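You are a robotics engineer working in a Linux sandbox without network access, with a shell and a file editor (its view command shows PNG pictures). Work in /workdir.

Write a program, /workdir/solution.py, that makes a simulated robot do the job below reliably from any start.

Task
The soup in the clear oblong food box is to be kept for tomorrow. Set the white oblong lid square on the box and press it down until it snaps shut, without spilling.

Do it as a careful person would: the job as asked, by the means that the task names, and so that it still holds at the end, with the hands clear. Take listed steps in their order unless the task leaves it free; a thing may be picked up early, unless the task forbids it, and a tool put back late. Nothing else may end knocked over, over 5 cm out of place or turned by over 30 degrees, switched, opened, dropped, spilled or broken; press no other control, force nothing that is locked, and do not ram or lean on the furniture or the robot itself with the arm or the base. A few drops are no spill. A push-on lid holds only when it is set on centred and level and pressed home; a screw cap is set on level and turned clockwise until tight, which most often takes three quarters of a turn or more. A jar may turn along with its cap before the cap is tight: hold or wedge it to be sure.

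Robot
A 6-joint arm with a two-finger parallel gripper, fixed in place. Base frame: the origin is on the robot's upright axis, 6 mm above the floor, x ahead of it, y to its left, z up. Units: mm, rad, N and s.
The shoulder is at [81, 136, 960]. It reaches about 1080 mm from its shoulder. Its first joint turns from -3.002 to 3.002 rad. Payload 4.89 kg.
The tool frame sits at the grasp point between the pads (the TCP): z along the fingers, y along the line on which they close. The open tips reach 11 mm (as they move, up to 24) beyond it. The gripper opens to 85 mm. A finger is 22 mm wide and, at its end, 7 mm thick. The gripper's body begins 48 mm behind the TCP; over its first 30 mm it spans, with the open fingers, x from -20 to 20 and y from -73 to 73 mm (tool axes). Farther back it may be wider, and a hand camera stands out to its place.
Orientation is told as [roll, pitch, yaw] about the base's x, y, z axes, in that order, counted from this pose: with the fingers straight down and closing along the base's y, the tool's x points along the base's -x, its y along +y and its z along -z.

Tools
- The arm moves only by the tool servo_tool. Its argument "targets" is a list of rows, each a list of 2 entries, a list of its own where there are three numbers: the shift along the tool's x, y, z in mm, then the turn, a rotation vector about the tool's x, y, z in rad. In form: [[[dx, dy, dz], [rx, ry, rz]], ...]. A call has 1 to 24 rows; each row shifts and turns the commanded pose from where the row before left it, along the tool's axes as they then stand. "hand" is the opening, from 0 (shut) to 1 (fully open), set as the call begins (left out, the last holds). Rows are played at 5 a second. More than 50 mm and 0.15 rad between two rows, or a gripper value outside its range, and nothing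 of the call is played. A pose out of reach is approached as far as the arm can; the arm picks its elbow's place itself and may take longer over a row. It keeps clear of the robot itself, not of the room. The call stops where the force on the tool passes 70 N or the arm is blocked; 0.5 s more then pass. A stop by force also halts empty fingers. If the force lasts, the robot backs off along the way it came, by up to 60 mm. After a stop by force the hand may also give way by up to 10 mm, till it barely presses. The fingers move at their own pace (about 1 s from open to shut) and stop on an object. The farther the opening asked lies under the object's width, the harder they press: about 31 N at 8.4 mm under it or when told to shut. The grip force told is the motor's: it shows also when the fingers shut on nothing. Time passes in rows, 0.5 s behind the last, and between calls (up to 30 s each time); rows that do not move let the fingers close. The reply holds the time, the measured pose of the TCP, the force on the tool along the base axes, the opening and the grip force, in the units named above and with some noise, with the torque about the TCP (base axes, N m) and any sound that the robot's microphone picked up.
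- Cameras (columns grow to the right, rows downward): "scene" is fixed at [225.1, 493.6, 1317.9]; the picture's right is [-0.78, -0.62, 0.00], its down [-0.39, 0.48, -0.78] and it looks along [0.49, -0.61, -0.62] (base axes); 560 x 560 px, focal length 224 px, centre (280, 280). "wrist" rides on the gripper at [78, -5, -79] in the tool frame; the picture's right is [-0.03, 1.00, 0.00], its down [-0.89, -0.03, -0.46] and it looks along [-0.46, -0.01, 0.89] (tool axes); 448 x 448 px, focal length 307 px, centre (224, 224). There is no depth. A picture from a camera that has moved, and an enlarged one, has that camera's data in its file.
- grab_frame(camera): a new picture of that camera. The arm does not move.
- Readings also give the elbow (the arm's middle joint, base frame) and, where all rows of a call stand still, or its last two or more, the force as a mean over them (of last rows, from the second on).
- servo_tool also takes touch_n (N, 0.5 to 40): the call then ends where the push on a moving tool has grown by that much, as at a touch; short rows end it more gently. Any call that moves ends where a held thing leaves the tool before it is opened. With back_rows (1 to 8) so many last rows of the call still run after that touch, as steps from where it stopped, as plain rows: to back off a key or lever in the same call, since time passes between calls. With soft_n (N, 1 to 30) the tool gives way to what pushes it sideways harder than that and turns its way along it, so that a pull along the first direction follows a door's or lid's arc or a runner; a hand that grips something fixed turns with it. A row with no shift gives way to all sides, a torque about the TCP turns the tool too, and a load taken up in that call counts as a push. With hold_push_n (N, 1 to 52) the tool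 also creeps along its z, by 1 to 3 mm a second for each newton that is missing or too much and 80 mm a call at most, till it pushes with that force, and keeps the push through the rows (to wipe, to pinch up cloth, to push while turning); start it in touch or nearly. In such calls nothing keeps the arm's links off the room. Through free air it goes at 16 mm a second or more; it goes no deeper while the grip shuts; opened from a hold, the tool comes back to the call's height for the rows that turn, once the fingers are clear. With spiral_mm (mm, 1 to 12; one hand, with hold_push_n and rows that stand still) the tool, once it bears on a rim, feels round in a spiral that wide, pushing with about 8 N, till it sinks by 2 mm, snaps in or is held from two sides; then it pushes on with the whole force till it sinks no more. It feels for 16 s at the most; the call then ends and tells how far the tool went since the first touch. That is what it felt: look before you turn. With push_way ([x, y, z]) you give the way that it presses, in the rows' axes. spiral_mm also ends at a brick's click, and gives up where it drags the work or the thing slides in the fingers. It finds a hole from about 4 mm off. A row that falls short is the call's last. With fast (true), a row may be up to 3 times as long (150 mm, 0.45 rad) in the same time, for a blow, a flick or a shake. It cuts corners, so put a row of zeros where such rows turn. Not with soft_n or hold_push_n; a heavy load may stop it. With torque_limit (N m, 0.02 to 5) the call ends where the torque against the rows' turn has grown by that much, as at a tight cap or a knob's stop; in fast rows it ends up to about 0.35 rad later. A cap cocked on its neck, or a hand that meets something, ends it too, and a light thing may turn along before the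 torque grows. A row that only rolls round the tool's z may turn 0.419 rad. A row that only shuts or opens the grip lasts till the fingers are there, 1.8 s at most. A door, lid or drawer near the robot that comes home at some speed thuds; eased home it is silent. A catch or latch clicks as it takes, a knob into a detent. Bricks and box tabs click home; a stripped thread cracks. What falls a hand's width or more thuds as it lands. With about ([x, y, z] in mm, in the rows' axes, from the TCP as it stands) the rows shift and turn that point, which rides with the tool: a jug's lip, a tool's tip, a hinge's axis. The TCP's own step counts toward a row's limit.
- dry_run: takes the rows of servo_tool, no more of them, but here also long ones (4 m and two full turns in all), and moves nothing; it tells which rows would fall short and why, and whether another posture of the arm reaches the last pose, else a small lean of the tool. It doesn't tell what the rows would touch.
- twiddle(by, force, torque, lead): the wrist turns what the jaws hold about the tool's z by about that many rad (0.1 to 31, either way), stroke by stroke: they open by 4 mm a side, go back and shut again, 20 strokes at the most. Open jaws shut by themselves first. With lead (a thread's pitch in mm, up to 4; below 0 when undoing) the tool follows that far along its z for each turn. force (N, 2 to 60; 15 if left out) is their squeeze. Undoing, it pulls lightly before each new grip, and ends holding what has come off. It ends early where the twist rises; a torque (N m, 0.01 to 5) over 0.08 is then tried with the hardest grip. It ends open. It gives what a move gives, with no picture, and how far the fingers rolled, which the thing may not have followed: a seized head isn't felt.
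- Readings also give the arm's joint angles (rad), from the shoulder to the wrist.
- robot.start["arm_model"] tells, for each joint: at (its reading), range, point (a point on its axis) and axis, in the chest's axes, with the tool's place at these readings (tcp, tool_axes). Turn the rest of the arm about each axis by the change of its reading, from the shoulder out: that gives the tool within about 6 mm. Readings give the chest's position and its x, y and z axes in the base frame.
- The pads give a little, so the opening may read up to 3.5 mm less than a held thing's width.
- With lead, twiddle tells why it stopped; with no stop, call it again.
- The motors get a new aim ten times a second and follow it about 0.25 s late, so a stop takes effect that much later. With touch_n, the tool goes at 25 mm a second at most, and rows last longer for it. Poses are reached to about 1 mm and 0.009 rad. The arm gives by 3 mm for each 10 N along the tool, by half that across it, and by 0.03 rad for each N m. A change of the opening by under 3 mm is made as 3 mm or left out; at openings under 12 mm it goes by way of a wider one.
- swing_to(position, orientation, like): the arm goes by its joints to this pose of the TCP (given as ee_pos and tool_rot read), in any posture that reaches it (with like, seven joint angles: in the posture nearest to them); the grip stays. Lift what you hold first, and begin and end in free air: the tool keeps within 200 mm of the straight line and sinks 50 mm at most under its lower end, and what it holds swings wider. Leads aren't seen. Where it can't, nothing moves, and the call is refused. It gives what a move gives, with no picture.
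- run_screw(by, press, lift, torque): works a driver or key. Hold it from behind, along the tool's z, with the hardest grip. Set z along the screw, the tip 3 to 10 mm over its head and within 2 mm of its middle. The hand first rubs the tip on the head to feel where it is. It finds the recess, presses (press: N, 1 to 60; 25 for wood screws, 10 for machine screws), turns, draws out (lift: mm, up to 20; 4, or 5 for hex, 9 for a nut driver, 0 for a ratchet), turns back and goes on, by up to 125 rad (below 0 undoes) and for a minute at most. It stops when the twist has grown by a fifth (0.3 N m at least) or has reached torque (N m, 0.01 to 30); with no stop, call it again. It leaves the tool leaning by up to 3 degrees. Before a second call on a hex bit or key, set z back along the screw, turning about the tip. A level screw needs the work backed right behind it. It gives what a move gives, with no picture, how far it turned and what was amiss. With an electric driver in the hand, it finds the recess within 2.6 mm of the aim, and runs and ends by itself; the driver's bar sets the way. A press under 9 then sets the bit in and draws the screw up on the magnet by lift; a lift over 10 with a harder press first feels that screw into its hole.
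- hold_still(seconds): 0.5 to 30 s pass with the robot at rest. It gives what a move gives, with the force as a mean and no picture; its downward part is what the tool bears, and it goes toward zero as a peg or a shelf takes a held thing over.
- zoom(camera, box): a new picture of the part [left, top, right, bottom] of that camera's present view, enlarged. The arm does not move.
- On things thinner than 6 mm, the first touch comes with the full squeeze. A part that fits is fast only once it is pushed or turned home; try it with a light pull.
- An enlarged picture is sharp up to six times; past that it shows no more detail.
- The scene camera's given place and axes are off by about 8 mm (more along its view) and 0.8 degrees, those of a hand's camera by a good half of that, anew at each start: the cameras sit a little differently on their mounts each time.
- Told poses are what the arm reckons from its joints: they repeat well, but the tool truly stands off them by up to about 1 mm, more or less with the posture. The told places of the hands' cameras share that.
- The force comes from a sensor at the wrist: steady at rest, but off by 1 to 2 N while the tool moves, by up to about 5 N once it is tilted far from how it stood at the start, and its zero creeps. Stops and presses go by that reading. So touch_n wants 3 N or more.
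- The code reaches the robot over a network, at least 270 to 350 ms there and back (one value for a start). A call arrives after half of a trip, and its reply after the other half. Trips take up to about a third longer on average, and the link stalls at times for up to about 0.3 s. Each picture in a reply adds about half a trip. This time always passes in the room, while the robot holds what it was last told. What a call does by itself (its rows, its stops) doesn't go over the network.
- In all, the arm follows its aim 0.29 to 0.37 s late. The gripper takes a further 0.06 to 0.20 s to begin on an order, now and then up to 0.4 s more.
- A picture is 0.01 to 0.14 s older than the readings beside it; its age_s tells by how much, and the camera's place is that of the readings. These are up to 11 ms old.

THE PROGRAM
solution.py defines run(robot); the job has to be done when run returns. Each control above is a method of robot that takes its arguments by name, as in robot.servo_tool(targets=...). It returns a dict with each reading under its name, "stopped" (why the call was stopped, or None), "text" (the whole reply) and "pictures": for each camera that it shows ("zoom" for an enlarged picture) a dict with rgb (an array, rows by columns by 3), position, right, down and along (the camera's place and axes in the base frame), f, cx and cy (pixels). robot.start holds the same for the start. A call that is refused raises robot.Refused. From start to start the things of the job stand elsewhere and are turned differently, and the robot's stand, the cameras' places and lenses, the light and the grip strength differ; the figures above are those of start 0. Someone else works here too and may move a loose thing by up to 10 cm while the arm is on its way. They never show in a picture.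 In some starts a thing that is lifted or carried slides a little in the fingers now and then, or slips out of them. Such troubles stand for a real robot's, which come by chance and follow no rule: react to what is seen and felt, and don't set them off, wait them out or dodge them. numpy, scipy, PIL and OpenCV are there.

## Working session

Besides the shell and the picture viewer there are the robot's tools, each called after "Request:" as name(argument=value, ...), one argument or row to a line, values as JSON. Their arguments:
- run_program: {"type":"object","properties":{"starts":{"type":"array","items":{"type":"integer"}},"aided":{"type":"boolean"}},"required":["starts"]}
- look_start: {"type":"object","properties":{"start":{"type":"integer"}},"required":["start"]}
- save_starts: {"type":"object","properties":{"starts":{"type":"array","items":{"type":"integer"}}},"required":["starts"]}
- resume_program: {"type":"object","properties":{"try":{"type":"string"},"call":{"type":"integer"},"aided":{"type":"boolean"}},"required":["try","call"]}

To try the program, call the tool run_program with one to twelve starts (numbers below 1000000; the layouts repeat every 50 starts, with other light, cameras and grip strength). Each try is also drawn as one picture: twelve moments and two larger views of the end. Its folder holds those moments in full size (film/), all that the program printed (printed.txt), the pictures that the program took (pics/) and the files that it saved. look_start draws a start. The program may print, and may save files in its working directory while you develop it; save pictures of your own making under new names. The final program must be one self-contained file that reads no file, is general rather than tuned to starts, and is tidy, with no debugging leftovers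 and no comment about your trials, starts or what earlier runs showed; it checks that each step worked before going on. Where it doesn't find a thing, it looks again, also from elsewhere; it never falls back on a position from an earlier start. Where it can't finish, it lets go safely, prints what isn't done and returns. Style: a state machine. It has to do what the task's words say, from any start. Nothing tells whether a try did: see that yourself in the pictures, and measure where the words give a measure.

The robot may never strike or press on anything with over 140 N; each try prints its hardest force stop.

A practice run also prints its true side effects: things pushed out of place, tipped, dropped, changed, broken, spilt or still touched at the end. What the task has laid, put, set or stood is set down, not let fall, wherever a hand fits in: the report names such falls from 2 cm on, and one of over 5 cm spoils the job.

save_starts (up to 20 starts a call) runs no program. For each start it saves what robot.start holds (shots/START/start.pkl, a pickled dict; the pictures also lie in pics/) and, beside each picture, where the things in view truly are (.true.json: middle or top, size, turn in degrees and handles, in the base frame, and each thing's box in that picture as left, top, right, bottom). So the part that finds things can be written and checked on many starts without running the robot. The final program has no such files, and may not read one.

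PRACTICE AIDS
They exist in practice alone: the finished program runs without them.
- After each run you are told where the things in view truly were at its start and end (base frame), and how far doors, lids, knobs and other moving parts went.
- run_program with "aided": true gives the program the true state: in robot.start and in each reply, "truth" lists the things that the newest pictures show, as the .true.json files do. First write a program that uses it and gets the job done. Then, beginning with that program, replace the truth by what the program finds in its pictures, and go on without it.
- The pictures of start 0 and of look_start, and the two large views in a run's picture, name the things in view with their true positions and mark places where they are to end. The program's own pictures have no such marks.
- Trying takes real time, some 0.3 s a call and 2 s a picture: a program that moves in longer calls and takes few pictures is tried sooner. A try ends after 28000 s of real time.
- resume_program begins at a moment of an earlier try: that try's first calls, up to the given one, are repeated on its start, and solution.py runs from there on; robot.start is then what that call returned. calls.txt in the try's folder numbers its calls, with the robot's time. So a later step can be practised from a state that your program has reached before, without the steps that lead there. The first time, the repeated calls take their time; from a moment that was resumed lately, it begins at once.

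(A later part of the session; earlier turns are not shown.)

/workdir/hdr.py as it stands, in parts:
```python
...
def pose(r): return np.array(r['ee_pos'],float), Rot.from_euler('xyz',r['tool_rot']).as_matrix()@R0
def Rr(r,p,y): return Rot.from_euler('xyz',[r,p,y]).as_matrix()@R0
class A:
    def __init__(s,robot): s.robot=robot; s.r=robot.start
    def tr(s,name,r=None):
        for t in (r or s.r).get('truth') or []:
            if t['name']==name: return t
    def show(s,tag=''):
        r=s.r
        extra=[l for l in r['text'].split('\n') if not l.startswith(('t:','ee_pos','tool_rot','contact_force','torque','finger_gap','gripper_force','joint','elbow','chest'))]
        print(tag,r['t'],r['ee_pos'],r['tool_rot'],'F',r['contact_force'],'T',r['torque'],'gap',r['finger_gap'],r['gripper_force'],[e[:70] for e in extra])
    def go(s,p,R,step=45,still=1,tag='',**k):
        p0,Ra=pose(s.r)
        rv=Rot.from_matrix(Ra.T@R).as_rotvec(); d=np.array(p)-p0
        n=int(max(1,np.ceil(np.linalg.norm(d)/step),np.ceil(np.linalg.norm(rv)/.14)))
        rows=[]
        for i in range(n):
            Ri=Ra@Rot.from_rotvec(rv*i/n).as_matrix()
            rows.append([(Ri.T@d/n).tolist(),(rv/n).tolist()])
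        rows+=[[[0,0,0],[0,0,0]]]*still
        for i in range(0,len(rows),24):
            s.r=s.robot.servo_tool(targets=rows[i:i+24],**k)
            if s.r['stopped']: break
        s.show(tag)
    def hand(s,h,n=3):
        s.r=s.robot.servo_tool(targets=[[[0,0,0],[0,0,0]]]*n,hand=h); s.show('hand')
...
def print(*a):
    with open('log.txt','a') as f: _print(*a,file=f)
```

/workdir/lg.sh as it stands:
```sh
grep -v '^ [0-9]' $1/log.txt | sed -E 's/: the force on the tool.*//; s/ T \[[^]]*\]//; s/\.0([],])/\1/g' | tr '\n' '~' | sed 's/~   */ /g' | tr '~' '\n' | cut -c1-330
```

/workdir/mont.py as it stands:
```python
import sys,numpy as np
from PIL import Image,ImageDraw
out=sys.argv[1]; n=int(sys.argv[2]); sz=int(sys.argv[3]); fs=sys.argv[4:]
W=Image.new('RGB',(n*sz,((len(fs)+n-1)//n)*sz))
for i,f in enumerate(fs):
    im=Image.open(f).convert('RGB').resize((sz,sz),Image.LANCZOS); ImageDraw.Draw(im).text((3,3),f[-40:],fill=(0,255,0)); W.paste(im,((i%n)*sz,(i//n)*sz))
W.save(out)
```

```bash
cd /workdir; for d in $(ls -d runs/* | tail -2); do echo $d; sh lg.sh $d; done; python3 mont.py pics/m.png 4 480 $(ls runs/008_start16/pics/*.png | tail -n +3)
```

```text
runs/008_start16
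tab end -1.0
touch 7.0 [861.6, -151.9, 799.1] [-0.004, 0.059, 0.574] F [0.3, 1, 1.5] gap 26.5 0.3 ['stopped in row 8 [([838, -115, 771], -147, 3, [757, 784]), ([806, 212, 788], 127, 0, [757, 818])]
hand 9.0 [861.6, -152, 799.1] [-0.004, 0.059, 0.574] F [-0.2, 0.3, 0.8] gap 12.1 28.9 ['mean force: [0, 0.43, 1.16]'] [([839, -116, 772], -147, 5, [756, 788]), ([806, 212, 788], 127, 0, [757, 818])]
lift 12.3 [860.9, -151.1, 907.2] [0.003, 0.057, 0.574] F [-0.2, -0.4, -0.8] gap 12.1 28.7 ['mean force: [-0.35, -0.22, -0.49]'] [([838, -114, 880], -147, 5, [864, 897]), ([806, 212, 788], 127, 0, [757, 818])]
carry 15.9 [690.9, 125.4, 897.7] [-0.002, 0.002, -0.925] F [0, -0.1, 0] gap 12.1 28.7 ['mean force: [0.1, -0.05, 0.04]']
touch 0 0 21.8 [771.3, 186.8, 863.8] [-0.002, 0.004, -0.925] F [0.5, -0.4, 0.6] gap 12.1 28.7 ['stopped in row 10 [([807, 211, 837], 127, 3, [825, 849]), ([806, 212, 788], 126, 0, [757, 818])]
touch 2 0 28.6 [772.4, 184.5, 863.5] [-0.002, 0.004, -0.925] F [-0.1, -0.4, 0.8] gap 12.1 29.2 ['stopped in row 10 [([808, 209, 837], 127, 4, [824, 849]), ([806, 212, 788], 126, 0, [757, 818])]
touch 4 0 34.4 [773.5, 182.9, 863] [-0.005, 0.009, -0.923] F [0.4, -0.7, 1.7] gap 12.1 28.6 ['stopped in row 10 [([809, 207, 836], 127, 4, [823, 849]), ([806, 213, 788], 126, 0, [757, 818])]
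touch -2 0 40.8 [770.8, 188.1, 857] [0.003, 0.004, -0.925] F [0.1, 0.1, 0.2] gap 12.1 28.8 ['stopped in row 13 [([807, 213, 830], 127, 4, [817, 843]), ([806, 212, 788], 126, 0, [757, 818])]
touch -4 0 47.6 [769.4, 189.4, 856.6] [0, 0, -0.93] F [-0.1, 0.1, 1] gap 12.1 28.5 ['stopped in row 15 [([806, 214, 830], 127, 4, [818, 842]), ([806, 212, 788], 126, 0, [757, 818])]
touch 0 2 53.8 [773.2, 187.2, 863.3] [0, 0.004, -0.921] F [-0.7, -0.2, 0.4] gap 12.1 28.4 ['stopped in row 11 [([809, 212, 837], 127, 4, [824, 849]), ([806, 212, 788], 126, 0, [757, 818])]
touch 0 4 59.5 [775.3, 188.2, 863.4] [0, 0.004, -0.93] F [0, -0.2, 0.5] gap 12.1 28.6 ['stopped in row 10 [([811, 212, 837], 127, 4, [824, 849]), ([806, 212, 788], 126, 0, [757, 818])]
touch 0 -2 65.6 [770.2, 185.3, 863.2] [0.005, 0.002, -0.927] F [0.2, -0.1, 1.2] gap 12.1 28.7 ['stopped in row 11 [([806, 209, 837], 127, 4, [824, 849]), ([806, 212, 788], 126, 0, [757, 818])]
touch 0 -4 71.4 [768.9, 183.4, 862.8] [0.005, 0.002, -0.927] F [-0.5, -0.2, 0.6] gap 12.1 28.4 ['stopped in row 10 [([805, 208, 836], 127, 4, [823, 849]), ([806, 212, 788], 126, 0, [757, 818])]
touch 0 0 77.3 [772, 186.1, 862.8] [0, 0.004, -0.93] F [0.3, -0.1, 0.5] gap 12.1 29.0 ['stopped in row 11 [([808, 210, 836], 127, 4, [823, 849]), ([806, 213, 788], 126, 0, [757, 818])]
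touch 82.6 [771.5, 186, 863.1] [-0.002, -0.005, -0.919] F [0, -0.8, 0.4] gap 12.1 28.9 ['stopped in row 11 [([807, 210, 837], 127, 4, [824, 849]), ([806, 213, 788], 126, 0, [757, 818])]
hand 84.7 [771.5, 186, 863.2] [-0.002, -0.005, -0.921] F [-0.1, -0.8, 0.3] gap 23.9 0.1 ['mean force: [-0.01, -0.65, 0.12]'] [([805, 208, 828], 127, 10, [803, 852]), ([806, 213, 788], 126, 0, [757, 818])] [([805, 208, 828], 127, 10, [803, 852]), ([806, 213, 788], 126, 0, [757, 818])]
touch 91.7 [806.5, 212.4, 858.7] [0, 0.004, -0.92] F [0.3, 0, 0.4] gap 0.0 22.7 ['stopped in row 12 [([805, 208, 828], 127, 10, [803, 852]), ([806, 213, 788], 126, 0, [757, 818])]
touch push10 94.3 [806.6, 212.4, 858.2] [0.003, 0.004, -0.92] F [-1.9, -0.3, 9.4] gap 0.0 19.1 ['mean force: [-1.72, -0.42, 8.85]'] [([805, 208, 828], 127, 10, [803, 852]), ([806, 213, 788], 126, 0, [757, 818])]
touch push20 97.0 [806.7, 212.5, 857.8] [0.009, 0.005, -0.92] F [-2, 0.1, 20.3] gap 0.0 19.3 ['mean force: [-3.38, -0.71, 18.6]'] [([806, 208, 828], 127, 10, [804, 852]), ([806, 213, 788], 126, 0, [757, 818])]
touch push30 99.7 [807, 212.5, 857.7] [0.01, 0.007, -0.919] F [-4.4, -0.3, 29.7] gap 0.0 19.3 ['mean force: [-3.99, -0.29, 28.52]'] [([806, 208, 828], 127, 10, [804, 852]), ([806, 213, 788], 126, 0, [757, 818])]
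touch push40 102.3 [807.4, 212.3, 857.5] [0.012, 0.009, -0.918] F [-6.4, -0.5, 41.1] gap 0.0 19.2 ['mean force: [-6.37, -0.72, 38.83]'] [([806, 208, 828], 127, 10, [804, 852]), ([806, 213, 788], 126, 0, [757, 818])]
touch push50 105.0 [808.1, 212.4, 857.5] [0.016, 0.01, -0.919] F [-8.2, -0.9, 50.2] gap 0.0 18.8 ['mean force: [-8.4, -1.09, 48.8]'] [([807, 208, 828], 127, 10, [804, 852]), ([806, 213, 788], 126, 0, [757, 818])] [([807, 208, 826], 127, 7, [807, 845]), ([805, 212, 788], 126, 0, [757, 818])]
runs/008_start19
tab end -1.0
touch 7.5 [873.3, -161.3, 793.6] [0.005, 0.058, 1.185] F [0, -0.3, 1.4] gap 26.4 0.3 ['stopped in row 10 [([833, -145, 765], -112, 3, [752, 779]), ([908, 232, 782], -69, 0, [752, 812])]
hand 9.9 [873.3, -161.1, 794] [-0.002, 0.061, 1.185] F [-1.2, -0.5, 5.7] gap 12.0 88.5 ['mean force: [0.2, -0.41, 1.75]'] [([833, -145, 766], -112, 4, [751, 781]), ([908, 232, 782], -69, 0, [752, 812])]
lift 13.2 [872.4, -161.6, 901.4] [0.004, 0.057, 1.185] F [0, -0.3, -0.2] gap 12.0 88.8 ['mean force: [-0.1, -0.2, -0.22]'] [([833, -145, 874], -112, 4, [858, 889]), ([908, 232, 782], -69, 0, [752, 812])]
carry 15.5 [838.3, -43.2, 898.1] [-0.021, 0.038, 0.363] F [0, 0.2, 0.5] gap 0.0 62.0 ['stopped in row 7: the held thing left the tool; the commanded pose is ']
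lost
```

View /workdir/pics/m.png

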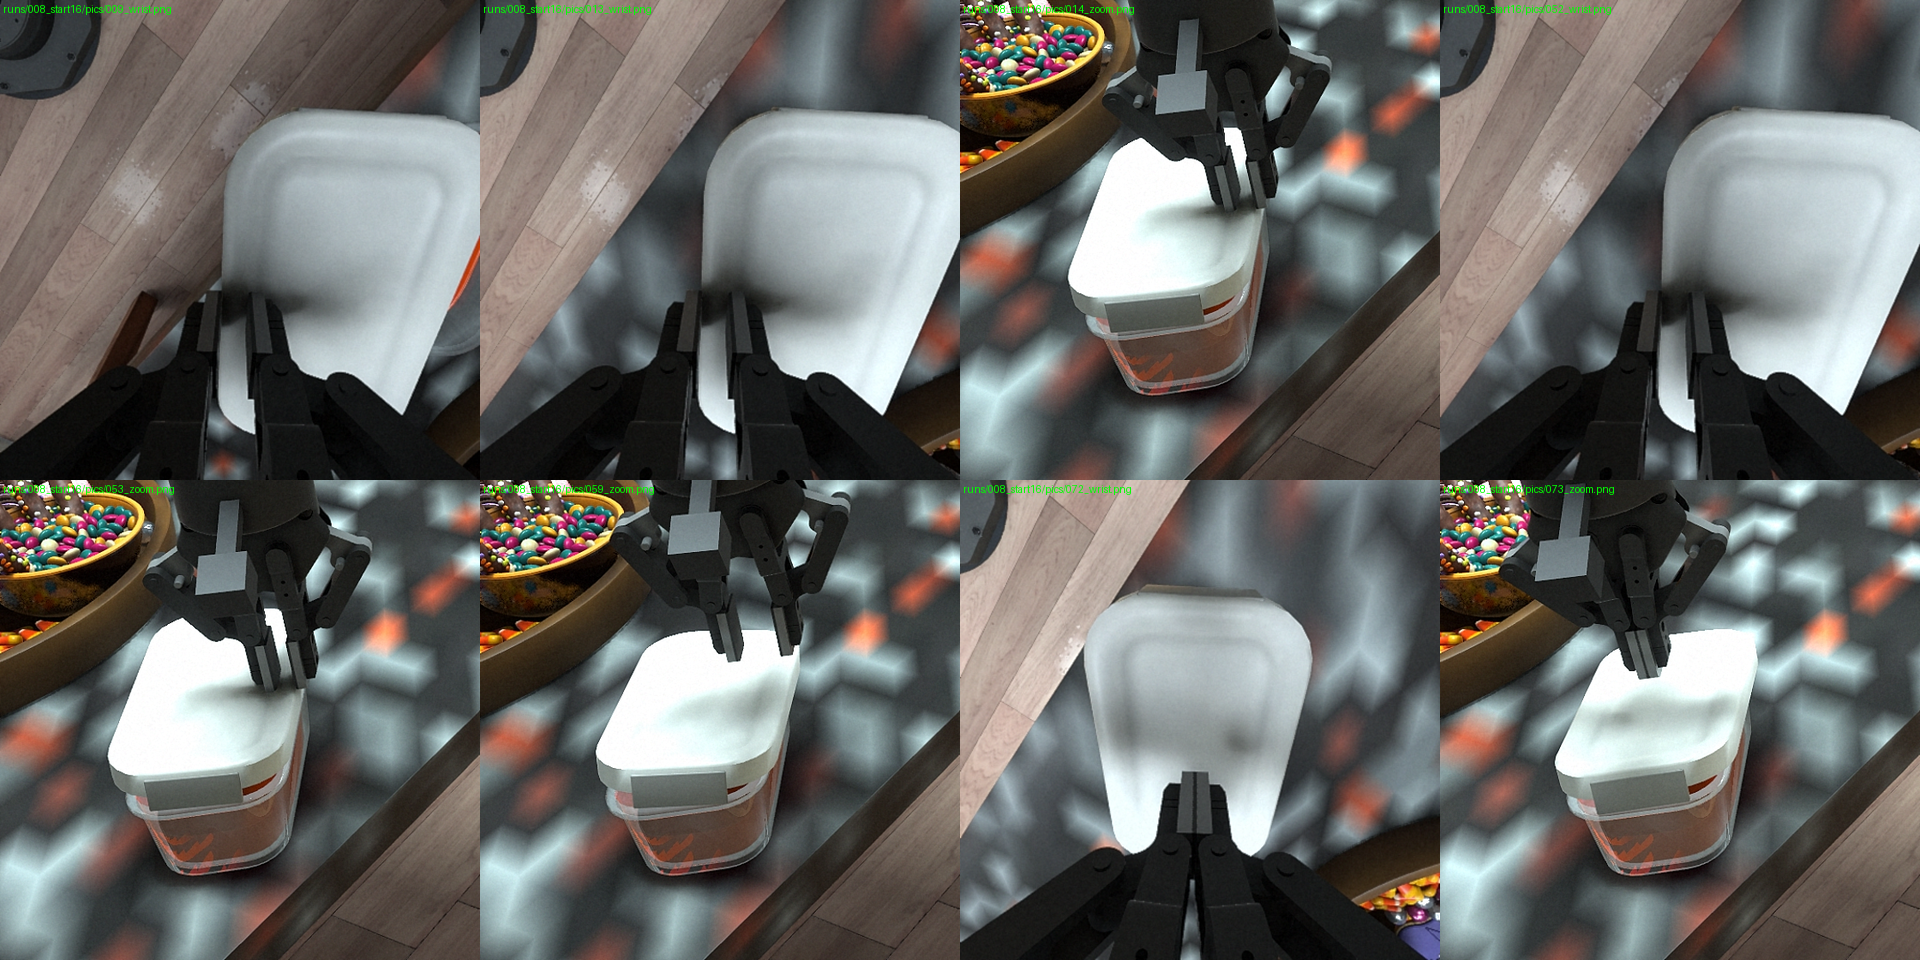

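```bash
cd /workdir; cat >> hdr.py <<'E'
def fine(a,p,R,n=3):
    for i in range(n):
        a.go(p,R,step=10)
        p0,Ra=pose(a.r)
        if np.abs(p0-p).max()<.25 and Rot.from_matrix(Ra.T@R).magnitude()<.004: break
E
cat hdr.py - > solution.py <<'E'
def run(robot):
    a=A(robot)
    def L():
        t=a.tr('lid'); print('      lid',t and (t['centre'],t['yaw'],t['tilt'],t['foot_top_z']))
    for g in (9,9,9,0,0,0):
        t=a.tr('lid')
        if t['tilt']>6: return
        c=np.array(t['centre'][:2]); th=np.radians(t['yaw']); u=np.array([np.cos(th),np.sin(th)]); v=np.array([-u[1],u[0]]); z0=t['foot_top_z'][0]
        y=(th+np.pi/2)%np.pi-np.pi/2
        R=Rot.from_rotvec(np.r_[v,0]*-0.059).as_matrix()@Rr(0,0,y)
        p=c-v*43*np.sign(v[0])
        a.go([*c,z0+110],R,hand=20/85)
        a.go([*c,z0+50],R)
        a.go([*c,z0+33],R,step=1.5,touch_n=3);z=a.r['ee_pos'][2]
        a.go([*c,z+8],R)
        fine(a,[*p,z+6],R)
        fine(a,[*p,z+.3],R)
        a.hand(g/85);L()
        a.go([*p,z0+140],R,step=15,tag='lift')
        if a.r['finger_gap']>10.5: a.go([p[0],p[1]+150,z0+140],Rr(0,0,y-.6),step=30,tag='carry')
        if a.r['finger_gap']>10.5: a.go([*p,z0+140],R,step=30,tag='back')
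        L()
        if a.r['finger_gap']>10.5:
            a.go([*p,z0+50],R,step=15)
            a.go([*p,z0+40],R,step=1.5,touch_n=3)
        a.hand(20/85)
        a.go([*p,z0+110],R);L()
E
```

```text
(no output)
```

Request:
run_program(
  starts=[19,10],
  aided=true,
)

```text
start 19: the program ran to its end; ended at 100 s after 50 calls; force stops 0; side effects: none; picture: runs/009_start19/film.png
truly, at the start (base frame, mm): food box middle [908.0, 232.0, 782.0], turned -69.0 degrees; lid middle [833.0, -145.0, 765.0], turned -112.0 degrees
truly, at the end (base frame, mm): food box middle [908.0, 232.0, 782.0], turned -69.0 degrees; lid middle [945.0, -172.0, 760.0], turned -135.0 degrees; chocolate pretzel rod middle [1109.0, 78.0, 811.0], turned -114.0 degrees; chocolate bean bowl middle [1084.0, 113.0, 790.0], turned -87.0 degrees; chocolate pretzel rod middle [1066.0, 154.0, 811.0], turned -101.0 degrees; chocolate pretzel rod middle [1126.0, 94.0, 813.0], turned -89.0 degrees; chocolate pretzel rod middle [1129.0, 121.0, 813.0], turned -97.0 degrees; chocolate pretzel rod middle [1121.0, 141.0, 815.0], turned -81.0 degrees; tongs middle [1001.0, -480.0, 767.0], turned -24.0 degrees

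start 10: the program ran to its end; ended at 205 s after 106 calls; force stops 0; side effects: none; picture: runs/009_start10/film.png
truly, at the start (base frame, mm): food box middle [912.0, 125.0, 787.0], turned 40.0 degrees; lid middle [838.0, -162.0, 770.0], turned -37.0 degrees
truly, at the end (base frame, mm): food box middle [912.0, 125.0, 787.0], turned 40.0 degrees; lid middle [839.0, -158.0, 770.0], turned -37.0 degrees; tongs middle [1163.0, -337.0, 772.0], turned -17.0 degrees; chocolate pretzel rod middle [1140.0, 98.0, 816.0], turned -114.0 degrees
```

```bash
cd /workdir; for d in $(ls -d runs/* | tail -2); do echo $d; sh lg.sh $d | sed -E 's/ F .* gap/ gap/; s/\[.mean force[^]]*\].\]//'; done; head -14 $d/log.txt | cut -c1-100
```

```text
runs/009_start10
hand 19.7 [811.9, -195.6, 798.5] [0.005, -0.058, -0.651] gap 12.0 15.1  lid ([838, -162, 770], -37, 3, [757, 784])
lift 22.2 [812.3, -196.3, 897.1] [0, -0.059, -0.644] gap 12.0 15.7 []
carry 24.4 [812.4, -46.2, 897.3] [0.002, -0.002, -1.243] gap 12.0 15.6 []
back 26.8 [811.1, -196.4, 896.1] [-0.003, -0.06, -0.646] gap 12.0 15.5 [] lid ([837, -162, 868], -37, 4, [853, 882])
hand 33.9 [812.3, -196.1, 798.5] [0, -0.058, -0.648] gap 20.4 0.2  lid ([838, -162, 770], -37, 3, [757, 784])
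hand 50.7 [812.8, -196.8, 798.6] [0, -0.059, -0.648] gap 12.0 15.8  lid ([838, -162, 770], -37, 3, [757, 784])
lift 53.3 [811.2, -196.6, 896.9] [0, -0.063, -0.64] gap 12.0 15.6 []
carry 55.6 [812, -45.8, 897] [0, 0.002, -1.246] gap 12.0 15.6 []
back 58.0 [812.3, -196.8, 897.5] [-0.004, -0.059, -0.649] gap 12.0 16.0 [] lid ([837, -162, 869], -37, 3, [855, 883])
hand 65.1 [811.8, -196.5, 798.3] [0.004, -0.059, -0.649] gap 20.4 0.1  lid ([837, -162, 770], -37, 3, [757, 784])
hand 84.9 [811.1, -195.9, 798.6] [0, -0.064, -0.651] gap 12.0 16.0  lid ([837, -162, 770], -37, 3, [757, 784])
lift 87.5 [811.8, -196.1, 896.1] [-0.005, -0.054, -0.642] gap 12.0 15.6 []
carry 89.7 [811.3, -46, 897.3] [0.002, 0, -1.245] gap 12.0 15.9 []
back 92.1 [810.8, -196.8, 896.6] [-0.002, -0.06, -0.649] gap 12.0 15.1 [] lid ([836, -163, 868], -37, 3, [855, 881])
hand 98.9 [811, -196, 798.4] [-0.004, -0.061, -0.651] gap 20.4 0.0  lid ([838, -161, 770], -37, 3, [757, 784])
hand 120.6 [811.7, -195.6, 798.9] [0.002, -0.065, -0.648] gap 12.0 60.5  lid ([837, -161, 770], -37, 3, [757, 784])
lift 123.2 [813.3, -194.7, 896.7] [-0.005, -0.052, -0.648] gap 12.0 60.8 []
carry 125.4 [811.5, -45.7, 896.4] [0.005, 0, -1.241] gap 12.0 60.3 []
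back 127.6 [812.1, -195.6, 897.4] [-0.007, -0.061, -0.648] gap 12.0 60.0 [] lid ([837, -162, 868], -37, 3, [855, 882])
hand 134.7 [812.4, -194.6, 797.8] [0.004, -0.063, -0.642] gap 20.7 0.3  lid ([840, -157, 770], -37, 3, [757, 784])
hand 155.0 [814.3, -191.9, 799] [-0.003, -0.061, -0.644] gap 12.0 60.3  lid ([840, -158, 770], -37, 3, [757, 784])
lift 157.6 [814.3, -192.2, 896.8] [0, -0.054, -0.644] gap 12.0 60.4 []
carry 159.9 [814.5, -40.6, 897.7] [-0.002, 0.003, -1.244] gap 12.0 60.9 []
back 162.3 [812.9, -191.7, 897.1] [0.002, -0.065, -0.653] gap 12.0 60.6 [] lid ([839, -158, 869], -37, 4, [854, 883])
hand 169.2 [814.3, -191.6, 799.1] [-0.002, -0.056, -0.644] gap 20.7 0.0  lid ([840, -158, 770], -37, 3, [757, 784])
hand 189.1 [814.4, -192.9, 798.6] [0, -0.061, -0.642] gap 12.0 61.1  lid ([839, -158, 770], -37, 3, [757, 784])
lift 191.7 [814.4, -192.7, 896.7] [0, -0.059, -0.642] gap 12.0 61.0 []
carry 194.1 [813.7, -42.2, 896.9] [0.002, 0.003, -1.242] gap 12.0 60.6 []
back 196.5 [813.2, -192.7, 897.5] [-0.004, -0.063, -0.654] gap 12.0 60.8 [] lid ([839, -159, 869], -37, 4, [855, 883])
hand 203.6 [813.5, -192.8, 798.7] [0.001, -0.059, -0.641] gap 20.7 0.1  lid ([839, -158, 770], -37, 3, [757, 784])
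runs/009_start19
hand 20.9 [793.2, -128.7, 795.1] [0.002, 0.058, 1.18] gap 12.0 21.7  lid ([833, -145, 765], -112, 3, [752, 779])
lift 23.6 [793.2, -128.8, 892] [0.003, 0.064, 1.189] gap 12.0 22.0 []
carry 25.8 [792.6, 21.6, 891.2] [-0.002, -0.003, 0.588] gap 12.0 21.9 []
back 28.2 [793.7, -129.4, 892.3] [-0.004, 0.059, 1.185] gap 8.4 0.0 ['heard: thud', 'stopped in row 7: the held thing left the tool; the commanded pose is '] lid ([839, -122, 765], -119, 3, [752, 779])
hand 30.2 [793.7, -129.3, 892.3] [-0.003, 0.062, 1.183] gap 19.6 0.1  lid ([839, -122, 765], -119, 3, [752, 779])
hand 51.2 [801.7, -101.2, 794] [0.007, 0.065, 1.068] gap 12.0 37.5  lid ([839, -122, 765], -119, 3, [752, 779])
lift 53.9 [801.1, -100.5, 892.9] [-0.005, 0.059, 1.068] gap 12.0 37.1 []
carry 56.2 [801.8, 48.6, 891.5] [0.005, -0.002, 0.459] gap 12.0 37.4 []
back 58.5 [801.3, -101.2, 893] [-0.005, 0.061, 1.062] gap 12.0 37.3 [] lid ([839, -123, 865], -119, 3, [851, 878])
hand 65.7 [801.6, -101.1, 794.6] [0.005, 0.059, 1.07] gap 19.9 0.2  lid ([839, -122, 765], -119, 3, [752, 779])
hand 83.5 [801.3, -101.2, 794.3] [0, 0.057, 1.064] gap 12.0 33.8  lid ([839, -122, 765], -119, 3, [752, 779])
lift 86.2 [801.1, -100.9, 892.6] [0, 0.057, 1.064] gap 12.0 33.7 []
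carry 88.5 [800.7, 49, 890.8] [0, 0.004, 0.471] gap 12.0 33.7 []
back 91.0 [801.1, -82.3, 892.2] [-0.009, 0.053, 0.984] gap 11.6 1.2 ['heard: thud', 'stopped in row 6: the held thing left the tool; the commanded pose is '] lid ([945, -172, 760], -135, 180, [752, 769])
hand 98.4 [801.8, -101.3, 792.1] [0, 0.058, 1.067] gap 19.9 0.0  lid ([945, -172, 760], -135, 180, [752, 769])
 2.9 [833.1, -145.3, 862.1] [0.003, 0.056, 1.185] F [-0.3, 0.2, 0.2] T [-0.04, -0.03, 0.0] gap 20.3 
 4.6 [832.9, -145.3, 801.7] [-0.005, 0.063, 1.189] F [0.1, -0.2, 0.5] T [0.02, 0.02, 0.0] gap 20.3 0
 7.4 [832.8, -145.2, 794.2] [-0.005, 0.061, 1.189] F [0.3, -0.4, 1.7] T [0.03, 0.04, 0.0] gap 20.3 0
 8.8 [833.0, -145.3, 802.0] [0.004, 0.057, 1.189] F [0.1, -0.1, 0.1] T [-0.02, 0.03, -0.01] gap 20.3
 11.2 [793.6, -128.7, 800.3] [0.002, 0.058, 1.18] F [0.4, -0.2, 0.4] T [0.04, 0.06, -0.01] gap 20.3 
 12.7 [793.6, -128.7, 800.2] [0.002, 0.058, 1.189] F [0.8, -0.5, 0.3] T [0.07, 0.11, -0.02] gap 20.3
 14.2 [793.1, -129.3, 800.5] [-0.007, 0.061, 1.188] F [0.7, -0.1, 0.2] T [0.01, 0.1, 0.0] gap 20.3 0
 15.7 [792.4, -128.6, 794.0] [0.002, 0.058, 1.189] F [0.0, 0.0, 1.7] T [0.05, 0.05, 0.01] gap 20.3 0
 17.3 [793.3, -128.5, 794.2] [0.002, 0.058, 1.189] F [0.0, -0.1, 1.0] T [0.02, -0.04, 0.0] gap 20.3 
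 18.8 [793.2, -128.7, 795.1] [0.002, 0.058, 1.18] F [0.0, -0.3, 0.8] T [0.03, 0.0, 0.0] gap 20.3 0.0
hand 20.9 [793.2, -128.7, 795.1] [0.002, 0.058, 1.18] F [0.0, -0.5, 0.8] T [0.05, -0.01, 0.01] gap 1
      lid ([833.0, -145.0, 765.0], -112.0, 3, [752.0, 779.0])
lift 23.6 [793.2, -128.8, 892.0] [0.003, 0.064, 1.189] F [-0.1, 0.1, -0.2] T [-0.02, 0.03, -0.02] ga
carry 25.8 [792.6, 21.6, 891.2] [-0.002, -0.003, 0.588] F [0.2, -0.1, -0.1] T [0.02, 0.03, 0.0] gap 
```

```bash
cd /workdir; python3 - <<'E'
s=open('hdr.py').read()
s=s.replace("s.r=robot.start\n","s.r=robot.start; s.cmd=pose(s.r)\n",1)
s=s.replace("        p0,Ra=pose(s.r)\n        rv","        p0,Ra=s.cmd\n        rv")
s=s.replace("        s.show(tag)\n","""        s.cmd=(np.array(p,float),R)
        if s.r['stopped']:
            f=(pose(s.r)[0]-p0)@d/(d@d); s.cmd=(p0+f*d,Ra@Rot.from_rotvec(rv*f).as_matrix())
        s.show(tag); print('   err',np.round(pose(s.r)[0]-s.cmd[0],1),np.round(Rot.from_matrix(pose(s.r)[1]@s.cmd[1].T).as_rotvec()*1000))
""")
open('hdr.py','w').write(s)
E
cat hdr.py - > solution.py <<'E'
def run(robot):
    a=A(robot)
    def L():
        print('      ',[t and (t['centre'],t['yaw'],t['tilt'],t['foot_top_z']) for t in (a.tr('lid'),a.tr('food box'))])
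    b=a.tr('food box')
    def Z():
        k=robot.start['pictures']['scene']; d=np.array(b['centre'])-k['position']+[0,0,30]; x=k['cx']+k['f']*(d@k['right'])/(d@k['along']); y=k['cy']+k['f']*(d@k['down'])/(d@k['along'])
        robot.zoom(camera='scene',box=[int(x-45),int(y-45),int(x+45),int(y+45)])
    t=a.tr('lid')
    c=np.array(t['centre'][:2]); th=np.radians(t['yaw']); u=np.array([np.cos(th),np.sin(th)]); v=np.array([-u[1],u[0]]); z0=t['foot_top_z'][0]
    y=(th+np.pi/2)%np.pi-np.pi/2
    R=Rot.from_rotvec(np.r_[v,0]*-0.059).as_matrix()@Rr(0,0,y)
    sg=np.sign(np.cos(th)); print('tab end',sg)
    side=1 if b['yaw']==40 else -1
    p=c+v*43*sg*side
    a.go([*c,z0+110],R,hand=20/85,tag='a')
    a.go([*c,z0+50],R,tag='b')
    a.go([*c,z0+33],R,step=1.5,touch_n=3,tag='touch');z=a.r['ee_pos'][2]
    a.go([*c,z+8],R); a.go([*p,z+8],R); a.go([*p,z+.4],R,tag='c')
    a.hand(0);L()
    a.go([*p,z0+130],R,step=15,still=1,tag='lift'); L()
    c=np.array(b['centre'][:2]); th=np.radians(b['yaw']); th=(th+np.pi/2)%np.pi-np.pi/2; u=np.array([np.cos(th),np.sin(th)]); v=np.array([-u[1],u[0]])
    R=Rr(0,0,th); p=c+43*v*side
    a.go([*p,z0+130],R,step=30,still=2,tag='carry')
    res=[]
    for du,dv in [(0,0),(1,0),(2,0),(3,0),(-1,0),(-2,0),(0,1),(0,2),(0,3),(0,-1),(0,-2),(0,-3)]:
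        q=p+du*u*sg+dv*v
        if a.r['finger_gap']<8: print('lost'); return
        a.go([*q,z0+116],R,step=20,still=1)
        a.go([*q,z0+80],R,step=2,touch_n=3,tag=f'touch {du} {dv}');L()
        res.append((a.r['ee_pos'][2],du,dv))
        a.go([*q,z0+122],R,step=20,still=0)
    _,du,dv=min(res); q=p+du*u*sg+dv*v
    a.go([*q,z0+116],R,step=20,still=1)
    a.go([*q,z0+80],R,step=2,touch_n=3,tag=f'touch');L()
    a.hand(24/85); L()
    a.go([*q,z0+130],R,step=20);L()
    a.go([*c,z0+130],R,hand=0)
    a.go([*c,z0+70],R,step=3,touch_n=4,tag='touch');L()
    for f in (10,20,30,40,50):
        a.r=robot.servo_tool(targets=[[[0,0,0],[0,0,0]]]*8,hold_push_n=f); a.show(f'touch push{f}'); L()
    a.cmd=pose(a.r)
    a.go([*c,z0+130],R,step=20,tag='up');L()
    robot.grab_frame(camera='wrist'); Z()
E
```

```text
(no output)
```

Request:
run_program(
  starts=[10,16],
  aided=true,
)

```text
start 10: the program ran to its end; ended at 118 s after 59 calls; force stops 0; side effects: none; picture: runs/010_start10/film.png
truly, at the start (base frame, mm): food box middle [912.0, 125.0, 787.0], turned 40.0 degrees; lid middle [838.0, -162.0, 770.0], turned -37.0 degrees
truly, at the end (base frame, mm): food box middle [912.0, 124.0, 787.0], turned 40.0 degrees; lid middle [912.0, 124.0, 816.0], turned 40.0 degrees; chocolate pretzel rod middle [1098.0, 174.0, 816.0], turned -101.0 degrees; chocolate bean bowl middle [1116.0, 133.0, 795.0], turned -87.0 degrees; chocolate pretzel rod middle [1140.0, 98.0, 816.0], turned -114.0 degrees; chocolate pretzel rod middle [1153.0, 161.0, 820.0], turned -81.0 degrees; chocolate pretzel rod middle [1157.0, 114.0, 817.0], turned -89.0 degrees; foil-wrapped chocolate middle [1136.0, 46.0, 774.0], turned -56.0 degrees; chocolate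 pretzel rod middle [1161.0, 141.0, 817.0], turned -97.0 degrees; foil-wrapped chocolate middle [1127.0, 252.0, 773.0], turned -135.0 degrees; foil-wrapped chocolate middle [1153.0, 39.0, 773.0], turned -114.0 degrees; foil-wrapped chocolate middle [1162.0, 57.0, 774.0], turned -17.0 degrees; chocolate pretzel middle [1146.0, 270.0, 795.0], turned 101.0 degrees; foil-wrapped chocolate middle [1100.0, 318.0, 773.0], turned -37.0 degrees; foil-wrapped chocolate middle [1172.0, 43.0, 774.0], turned -178.0 degrees; white coated pretzel middle [1160.0, 259.0, 803.0], turned -42.0 degrees

start 16: the program ran to its end; ended at 113 s after 59 calls; force stops 0; side effects: none; picture: runs/010_start16/film.png
truly, at the start (base frame, mm): food box middle [806.0, 212.0, 788.0], turned 127.0 degrees; lid middle [838.0, -115.0, 771.0], turned -147.0 degrees
truly, at the end (base frame, mm): food box middle [806.0, 214.0, 788.0], turned 126.0 degrees; lid middle [806.0, 213.0, 826.0], turned 128.0 degrees; candy corn middle [1058.0, 150.0, 776.0], turned 0.0 degrees; candy corn middle [1061.0, 163.0, 775.0], turned -3.0 degrees; candy corn middle [1062.0, 203.0, 779.0], turned -178.0 degrees; candy corn middle [1062.0, 182.0, 773.0], turned -109.0 degrees; candy corn middle [1069.0, 179.0, 779.0], turned 39.0 degrees; chocolate pretzel rod middle [1078.0, 144.0, 817.0], turned -103.0 degrees; candy corn middle [1076.0, 199.0, 780.0], turned -114.0 degrees; candy corn middle [1081.0, 193.0, 775.0], turned -153.0 degrees; candy corn middle [1084.0, 174.0, 776.0], turned 30.0 degrees; candy corn middle [1084.0, 161.0, 768.0], turned 34.0 degrees; candy corn middle [1088.0, 185.0, 772.0], turned -169.0 degrees; foil-wrapped chocolate middle [1100.0, 202.0, 774.0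], turned 155.0 degrees; foil-wrapped chocolate middle [1102.0, 171.0, 774.0], turned -156.0 degrees; chocolate bean bowl middle [1094.0, 102.0, 796.0], turned -90.0 degrees
```

```bash
cd /workdir; for d in $(ls -d runs/* | tail -2); do echo $d; sh lg.sh $d | sed -E 's/ \[[-0-9., ]*\] F/ F/; s/.mean force[^]]*\].//; s/\[.stopped in row [0-9]*//; s/gap 12.. [0-9.]*//; s/  */ /g'; done
```

```text
runs/010_start10
tab end 1.0
a 2.9 [837.9, -161.5, 867] F [-0.6, 0.5, 0.3] gap 20.4 0.2 [] err [-0.1 0.5 0. ] [-1. 2. -0.]
b 4.5 [838.1, -162.2, 807.6] F [0, 0.5, 0.2] gap 20.4 0.1 [] err [ 0.1 -0.2 0.6] [-1. 2. -2.]
touch 7.1 [838.1, -161.9, 798.5] F [-0.8, -0.1, 1] gap 20.4 0.1 err [0.1 0.1 0. ] [-1. 2. -0.] err [ 0.2 0.3 -0.2] [-1. 2. -0.] err [-0.3 0.2 -0.2] [-1. 2. -0.]
c 11.2 [863.7, -127.3, 798.9] F [0.2, 0.3, -0.2] gap 20.4 0.0 [] err [-0.2 0.4 0. ] [-1. 2. -0.]
hand 13.4 [863.7, -127.3, 799.1] F [0.1, 0.2, -0.2] [] [([838, -162, 770], -37, 3, [757, 784]), ([912, 125, 787], 40, 0, [757, 817])]
lift 15.8 [863.7, -127.6, 887] F [-0.6, 0.7, -0.6] [] err [-0.2 0.1 0. ] [-1. 2. -0.] [([838, -162, 858], -37, 3, [845, 872]), ([912, 125, 787], 40, 0, [757, 817])]
carry 19.2 [884.1, 157.8, 886.5] F [-0.9, 0.2, -0.1] [] err [-0.3 -0.1 -0.5] [ 3. -0. 2.] err [-0.1 -0.2 0. ] [ 3. -0. 2.]
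touch 0 0 22.9 [884.5, 157.7, 863.4] F [-0.2, 0, -0.2] err [ 0.1 -0.2 0. ] [ 3. -0. 2.] [([911, 124, 835], 40, 0, [826, 843]), ([911, 124, 787], 40, 0, [757, 817])] err [-0.1 -0.1 -0.1] [ 3. -0. 2.] err [ 0.4 -0.2 0.4] [ 3. -0. 2.]
touch 1 0 29.4 [885.2, 158.5, 846.1] F [-0.2, 0.9, 1.5] err [ 0.1 -0.1 0. ] [2. 1. 2.] [([911, 124, 817], 40, 0, [809, 826]), ([911, 124, 787], 40, 0, [757, 817])] err [-0. -0.3 -0.7] [ 3. -0. 2.] err [-0.1 -0. -0.2] [ 3. -0. 2.]
touch 2 0 35.4 [886.1, 159, 854.6] F [-0.2, 0.6, 1.3] err [ 0.2 -0.2 0. ] [2. 1. 2.] [([912, 125, 826], 40, 0, [817, 834]), ([911, 124, 787], 40, 0, [757, 817])] err [ 0. -0.3 0.3] [ 3. -0. 2.] err [ 0.2 -0.3 -0.3] [ 3. -0. 2.]
touch 3 0 41.3 [886.5, 159.5, 854.6] F [-0.2, 0.3, 1] err [-0.2 -0.4 0. ] [ 2. 1. -0.] [([913, 125, 826], 40, 0, [817, 834]), ([911, 124, 787], 40, 0, [757, 817])] err [-0.1 -0.4 0.2] [ 3. -0. 2.] err [ 0.3 -0.7 -0.4] [ 3. -0. -0.]
touch -1 0 46.4 [883.9, 156.8, 864] F [-0.5, 0.2, 0.7] err [ 0.3 -0.5 0. ] [ 3. -1. -0.] [([910, 123, 835], 40, 0, [826, 844]), ([911, 124, 787], 40, 0, [757, 817])] err [ 0.1 -0.1 0.2] [ 3. -0. 2.] err [ 0.1 -0.3 0.3] [ 3. -0. -0.]
touch -2 0 51.1 [882.4, 156.3, 864] F [-0.6, 0.6, 0.5] err [-0.4 -0.4 0. ] [ 3. -0. -0.] [([909, 122, 835], 40, 0, [826, 844]), ([911, 124, 787], 40, 0, [757, 817])] err [-0.2 -0.3 0.3] [ 3. -0. 2.] err [ 0.4 -0.3 0.2] [ 3. -0. 2.]
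touch 0 1 56.8 [883.8, 158.3, 854.1] F [-0.3, -0.1, -0.2] err [ 0.1 -0.4 0. ] [ 3. -0. 2.] [([910, 124, 825], 40, 0, [817, 834]), ([911, 124, 787], 40, 0, [757, 817])] err [-0. -0.1 -0.2] [ 3. -0. 2.] err [ 0.5 -0.1 0.4] [ 3. -0. 2.]
touch 0 2 62.8 [883.4, 159.1, 854.2] F [-0.2, 0.3, 0.8] err [ 0.3 -0.4 0. ] [2. 1. 2.] [([909, 125, 826], 40, 0, [817, 835]), ([911, 124, 787], 40, 0, [757, 817])] err [-0.2 -0.2 -0.3] [ 3. -0. 2.] err [ 0.4 -0. 0.4] [ 3. -0. 2.]
touch 0 3 68.8 [882.9, 160.1, 853.7] F [-0.3, -0.1, 1.2] err [ 0.5 -0.1 0. ] [ 0. 0. -0.] [([909, 126, 825], 40, 1, [817, 834]), ([911, 124, 787], 40, 0, [757, 817])] err [ 0.2 -0.2 -0.8] [ 3. -0. 2.] err [-0. -0.6 -0.1] [ 3. -0. -0.]
touch 0 -1 74.8 [885.1, 157, 854.6] F [-0.1, 0.7, 1] err [ 0.1 -0.2 0. ] [ 3. -0. 2.] [([911, 123, 826], 40, 0, [817, 835]), ([911, 124, 787], 40, 0, [757, 817])] err [ 0.1 -0.2 -0.5] [ 3. -0. 2.] err [ 0.1 -0.4 0.1] [ 3. -0. -0.]
touch 0 -2 80.8 [885.6, 156.1, 854.5] F [-0.3, 0.2, 1] err [-0. -0.3 0. ] [ 3. -0. 2.] [([912, 122, 826], 40, 0, [817, 834]), ([911, 124, 787], 40, 0, [757, 817])] err [-0. -0.5 -0.6] [ 3. -0. 2.] err [-0.4 -0.5 -0.3] [ 3. -0. 2.]
touch 0 -3 87.0 [886, 155.2, 854.6] F [0.2, 0, 1.1] err [-0.3 -0.4 0. ] [ 3. -0. 2.] [([912, 121, 826], 40, 0, [817, 834]), ([911, 124, 787], 40, 0, [757, 817])] err [-0.4 -0.3 0.2] [ 3. -0. 2.] err [ 0.4 0. -0.2] [ 3. -0. 2.]
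touch 93.1 [885.7, 158.2, 854.3] F [0, 1.1, 1] err [ 0.6 -0.4 0. ] [2. 1. 2.] [([912, 124, 825], 40, 0, [817, 834]), ([911, 124, 787], 40, 0, [757, 817])]
hand 95.0 [885.7, 158.2, 854.3] F [-0.3, 1.1, 0.2] gap 23.5 0.0 [] [([911, 124, 817], 40, 0, [809, 826]), ([911, 124, 787], 40, 0, [757, 817])] err [ 0.2 -0.2 0.1] [2. 1. 2.] [([911, 124, 817], 40, 0, [809, 826]), ([911, 124, 787], 40, 0, [757, 817])] err [-0.2 -0.8 -0.5] [ 3. 3
touch 102.2 [912.2, 124.9, 845] F [0.2, 0.4, 1.5] gap 0.0 50.7 err [ 0.2 -0.1 0. ] [1. 1. 2.] [([910, 124, 817], 40, 0, [809, 826]), ([911, 124, 787], 40, 0, [757, 817])]
touch push10 104.9 [912.2, 124.8, 843.8] F [-2.2, 0.5, 9.2] gap 0.0 51.0 [, 'heard: snap'] [([911, 124, 816], 40, 0, [808, 824]), ([911, 124, 787], 40, 0, [757, 817])]
touch push20 107.5 [912.5, 124.8, 843.6] F [-4.3, 0.3, 19.6] gap 0.0 50.8 [] [([911, 124, 816], 40, 0, [808, 824]), ([911, 124, 787], 40, 0, [757, 817])]
touch push30 110.1 [912.8, 124.6, 843.5] F [-4.8, 1.7, 29.6] gap 0.0 50.3 [] [([912, 124, 816], 40, 0, [808, 824]), ([912, 124, 787], 40, 0, [757, 817])]
touch push40 112.7 [912.8, 124.6, 843.4] F [-7.7, 1.6, 41.1] gap 0.0 50.6 [] [([912, 124, 816], 40, 0, [808, 824]), ([912, 124, 787], 40, 0, [757, 817])]
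touch push50 115.2 [912.8, 124.6, 843.3] F [-9.9, 1.7, 49.9] gap 0.0 51.1 [] [([912, 124, 816], 40, 0, [808, 824]), ([912, 124, 787], 40, 0, [757, 817])]
up 117.0 [911.9, 125.1, 857.6] F [0.7, 0.4, -0.9] gap 0.0 48.7 [] err [ -0.1 0.1 -29.4] [4. 9. 2.] [([912, 124, 816], 40, 0, [808, 825]), ([912, 124, 787], 40, 0, [757, 817])]
runs/010_start16
tab end -1.0
a 2.9 [837.8, -114.5, 866.4] F [-0.5, -0.3, 0] gap 20.3 0.0 [] err [-0.2 0.5 -0.6] [ 1. -1. -2.]
b 4.5 [837.8, -114.6, 807.1] F [0.1, -0.1, 0.4] gap 20.3 0.1 [] err [-0.2 0.4 0.1] [ 1. -1. -2.]
touch 7.1 [838, -114.8, 799.2] F [0.1, 0.8, 0.7] gap 20.3 0.1 err [0. 0.2 0. ] [ 1. -1. -2.] err [-0.2 0.4 -0.1] [ 1. -1. -2.] err [-0.2 0.5 -0.3] [ 1. -1. -2.]
c 11.4 [861.2, -150.2, 799.9] F [-0.2, 0, 0.8] gap 20.3 0.1 [] err [-0.2 0.9 0.3] [ 1. -1. -2.]
hand 13.4 [861.1, -150.2, 799.8] F [0, -0.2, 0.4] [] [([838, -115, 771], -147, 3, [757, 784]), ([806, 212, 788], 127, 0, [757, 818])]
lift 15.8 [861.2, -150.8, 886.5] F [-0.1, -0.6, -0.3] [] err [-0.2 0.3 -0.5] [ 1. -1. -2.] [([838, -115, 857], -147, 3, [844, 871]), ([806, 212, 788], 127, 0, [757, 818])]
carry 19.6 [771.1, 186.3, 887.1] F [0.3, -0.1, 0.4] [] err [-0.6 0.2 0.1] [ 3. -1. 5.] err [-0.4 -0. 0. ] [ 3. -1. 5.]
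touch 0 0 23.1 [771.2, 186.2, 864.3] F [-0.1, 0.4, 0.9] err [-0.5 0.1 0. ] [ 3. -1. 5.] [([806, 211, 836], 127, 1, [826, 845]), ([806, 212, 788], 126, 0, [757, 818])] err [-0.8 -0. 1. ] [ 3. -1. 5.] err [-0.3 0.3 0.8] [ 3. -1. 5.]
touch 1 0 29.3 [770.7, 187.1, 851.3] F [0.5, -0.1, -0.5] err [-0.4 0.2 0. ] [ 3. -1. 5.] [([806, 212, 824], 127, 3, [811, 837]), ([806, 213, 788], 127, 0, [757, 818])] err [-0.3 0.1 0.3] [ 3. -1. 5.] err [-0.3 0.4 -0.3] [ 3. -1. 5.]
touch 2 0 35.9 [769.9, 187.5, 850.3] F [-0.4, -0.2, 0.5] err [-0.6 -0.2 0. ] [5. 0. 5.] [([805, 213, 823], 127, 3, [810, 836]), ([806, 213, 788], 127, 0, [757, 818])] err [-0.6 0.1 -0.2] [ 3. -1. 5.] err [-0.3 0.2 -0.1] [ 3. -1. 5.]
touch 3 0 41.7 [769.6, 188.3, 856.8] F [0.2, -0.4, 1.1] err [-0.3 -0.2 0. ] [ 2. -2. 5.] [([805, 214, 830], 127, 3, [817, 842]), ([806, 213, 788], 127, 0, [757, 818])] err [-0.5 -0.3 0.3] [ 3. -1. 5.] err [-0.2 -0. -0.1] [ 3. -1. 5.]
touch -1 0 47.0 [771.9, 185.4, 862.4] F [0.3, -0.7, 0.8] err [-0.4 0.1 0. ] [5. 0. 5.] [([807, 211, 835], 127, 3, [823, 848]), ([805, 213, 788], 127, 0, [757, 818])] err [-0.5 0.3 -0.3] [ 3. -1. 5.] err [-0.8 0.1 0.1] [ 3. -1. 5.]
touch -2 0 52.2 [772.3, 184.9, 862.3] F [-0.2, 0, 0.4] err [-0.6 0.4 0. ] [5. 0. 5.] [([807, 210, 835], 127, 3, [823, 848]), ([805, 213, 788], 127, 0, [757, 818])] err [-0.9 0.3 0.1] [ 3. -1. 5.] err [-0.7 0.1 -0.1] [ 3. -1. 5.]
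touch 0 1 57.3 [771.9, 186.9, 862] F [-0.2, -0.6, 0.9] err [-0.6 0.2 0. ] [ 5. -1. 7.] [([807, 212, 835], 127, 3, [822, 848]), ([805, 213, 788], 127, 0, [757, 818])] err [-0.4 -0. 0.5] [ 4. -2. 5.] err [-0.3 -0. 0.5] [ 4. -2. 5.]
touch 0 2 62.4 [772.6, 187.4, 862.1] F [-0.4, -0.6, 1.2] err [-0.7 0.1 0. ] [ 5. -1. 5.] [([808, 213, 835], 127, 3, [822, 848]), ([805, 213, 788], 127, 0, [757, 818])] err [-0.8 -0. 0. ] [ 4. -2. 5.] err [-0.4 0.1 -0.1] [ 4. -2. 5.]
touch 0 3 67.5 [773.3, 188, 861.8] F [0.4, -0.4, -0.3] err [-0.8 0.1 0. ] [ 5. -1. 5.] [([808, 213, 835], 127, 3, [822, 848]), ([805, 214, 788], 127, 0, [757, 818])] err [-1. 0.2 0.6] [ 4. -2. 5.] err [-0.2 0.2 0.4] [ 4. -2. 5.]
touch 0 -1 72.6 [770.9, 185.9, 861.8] F [-0.2, -0.1, 0.3] err [0. 0.4 0. ] [ 5. -1. 5.] [([806, 211, 835], 127, 3, [822, 848]), ([805, 214, 788], 127, 0, [757, 818])] err [-1.2 -0.1 0.6] [ 4. -2. 5.] err [-1.1 0.2 0.1] [ 4. -2. 5.]
touch 0 -2 77.9 [769.3, 185.4, 861.7] F [0.6, 0.3, 0.7] err [-0.8 0.5 0. ] [ 5. -1. 5.] [([804, 211, 835], 127, 3, [821, 848]), ([805, 214, 788], 127, 0, [757, 818])] err [-1. 0.3 0.5] [ 4. -2. 5.] err [-0.7 -0. 0.5] [ 4. -2. 5.]
touch 0 -3 83.2 [768.7, 184.6, 861.5] F [0.1, -0.4, 0.4] err [-0.6 0.3 0. ] [ 5. -1. 5.] [([804, 210, 835], 127, 3, [821, 848]), ([805, 214, 788], 126, 0, [757, 818])] err [-0.8 -0. 0.2] [ 4. -2. 5.] err [-0.7 0.5 0.1] [ 4. -2. 5.]
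touch 88.8 [770.3, 188, 857.2] F [0, -0.1, 0.8] err [-0.2 0.3 0. ] [ 4. -2. 5.] [([805, 213, 830], 127, 3, [817, 843]), ([805, 214, 788], 127, 0, [757, 818])]
hand 90.7 [770.3, 188.1, 857.2] F [0, -0.3, 0.9] gap 23.9 0.0 [] [([805, 213, 826], 128, 0, [818, 835]), ([805, 214, 788], 127, 0, [757, 818])] err [-0.2 0.4 0.4] [ 4. -2. 5.] [([805, 213, 826], 128, 0, [818, 835]), ([805, 214, 788], 127, 0, [757, 818])] err [-0.5 0. -0
touch 97.2 [805.6, 212, 854.7] F [0.6, -0.5, 2.6] gap 0.0 18.9 err [-0.4 0. 0. ] [ 4. -2. 5.] [([805, 213, 826], 128, 0, [818, 835]), ([805, 214, 788], 127, 0, [757, 818])]
touch push10 99.8 [805.4, 212, 854.5] F [-1.6, -0.6, 9.2] gap 0.0 18.3 [] [([805, 213, 826], 128, 0, [818, 835]), ([805, 214, 788], 127, 0, [757, 818])]
touch push20 102.5 [805.6, 212, 854.3] F [-4.4, -0.8, 20.3] gap 0.0 18.6 [] [([805, 213, 826], 128, 0, [818, 835]), ([805, 214, 788], 127, 0, [757, 818])]
touch push30 105.1 [806.2, 212, 854.2] F [-3.7, -0.3, 29.2] gap 0.0 18.7 [] [([806, 213, 826], 128, 0, [818, 835]), ([806, 214, 788], 127, 0, [757, 818])]
touch push40 107.8 [806.2, 212, 854.1] F [-6.7, -0.5, 40.4] gap 0.0 18.8 [] [([806, 213, 826], 128, 0, [818, 835]), ([806, 214, 788], 127, 0, [757, 818])]
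touch push50 110.4 [806.3, 212, 854.1] F [-9.4, -0.7, 50.1] gap 0.0 19.4 [] [([806, 213, 826], 128, 0, [818, 835]), ([806, 214, 788], 127, 0, [757, 818])]
up 112.1 [805.6, 212.4, 861.4] F [0.2, -0.8, 0.3] gap 0.0 22.9 [] err [ -0.4 0.4 -25.6] [-6. 15. -4.] [([806, 213, 826], 128, 0, [818, 835]), ([806, 214, 788], 126, 0, [757, 818])]
```

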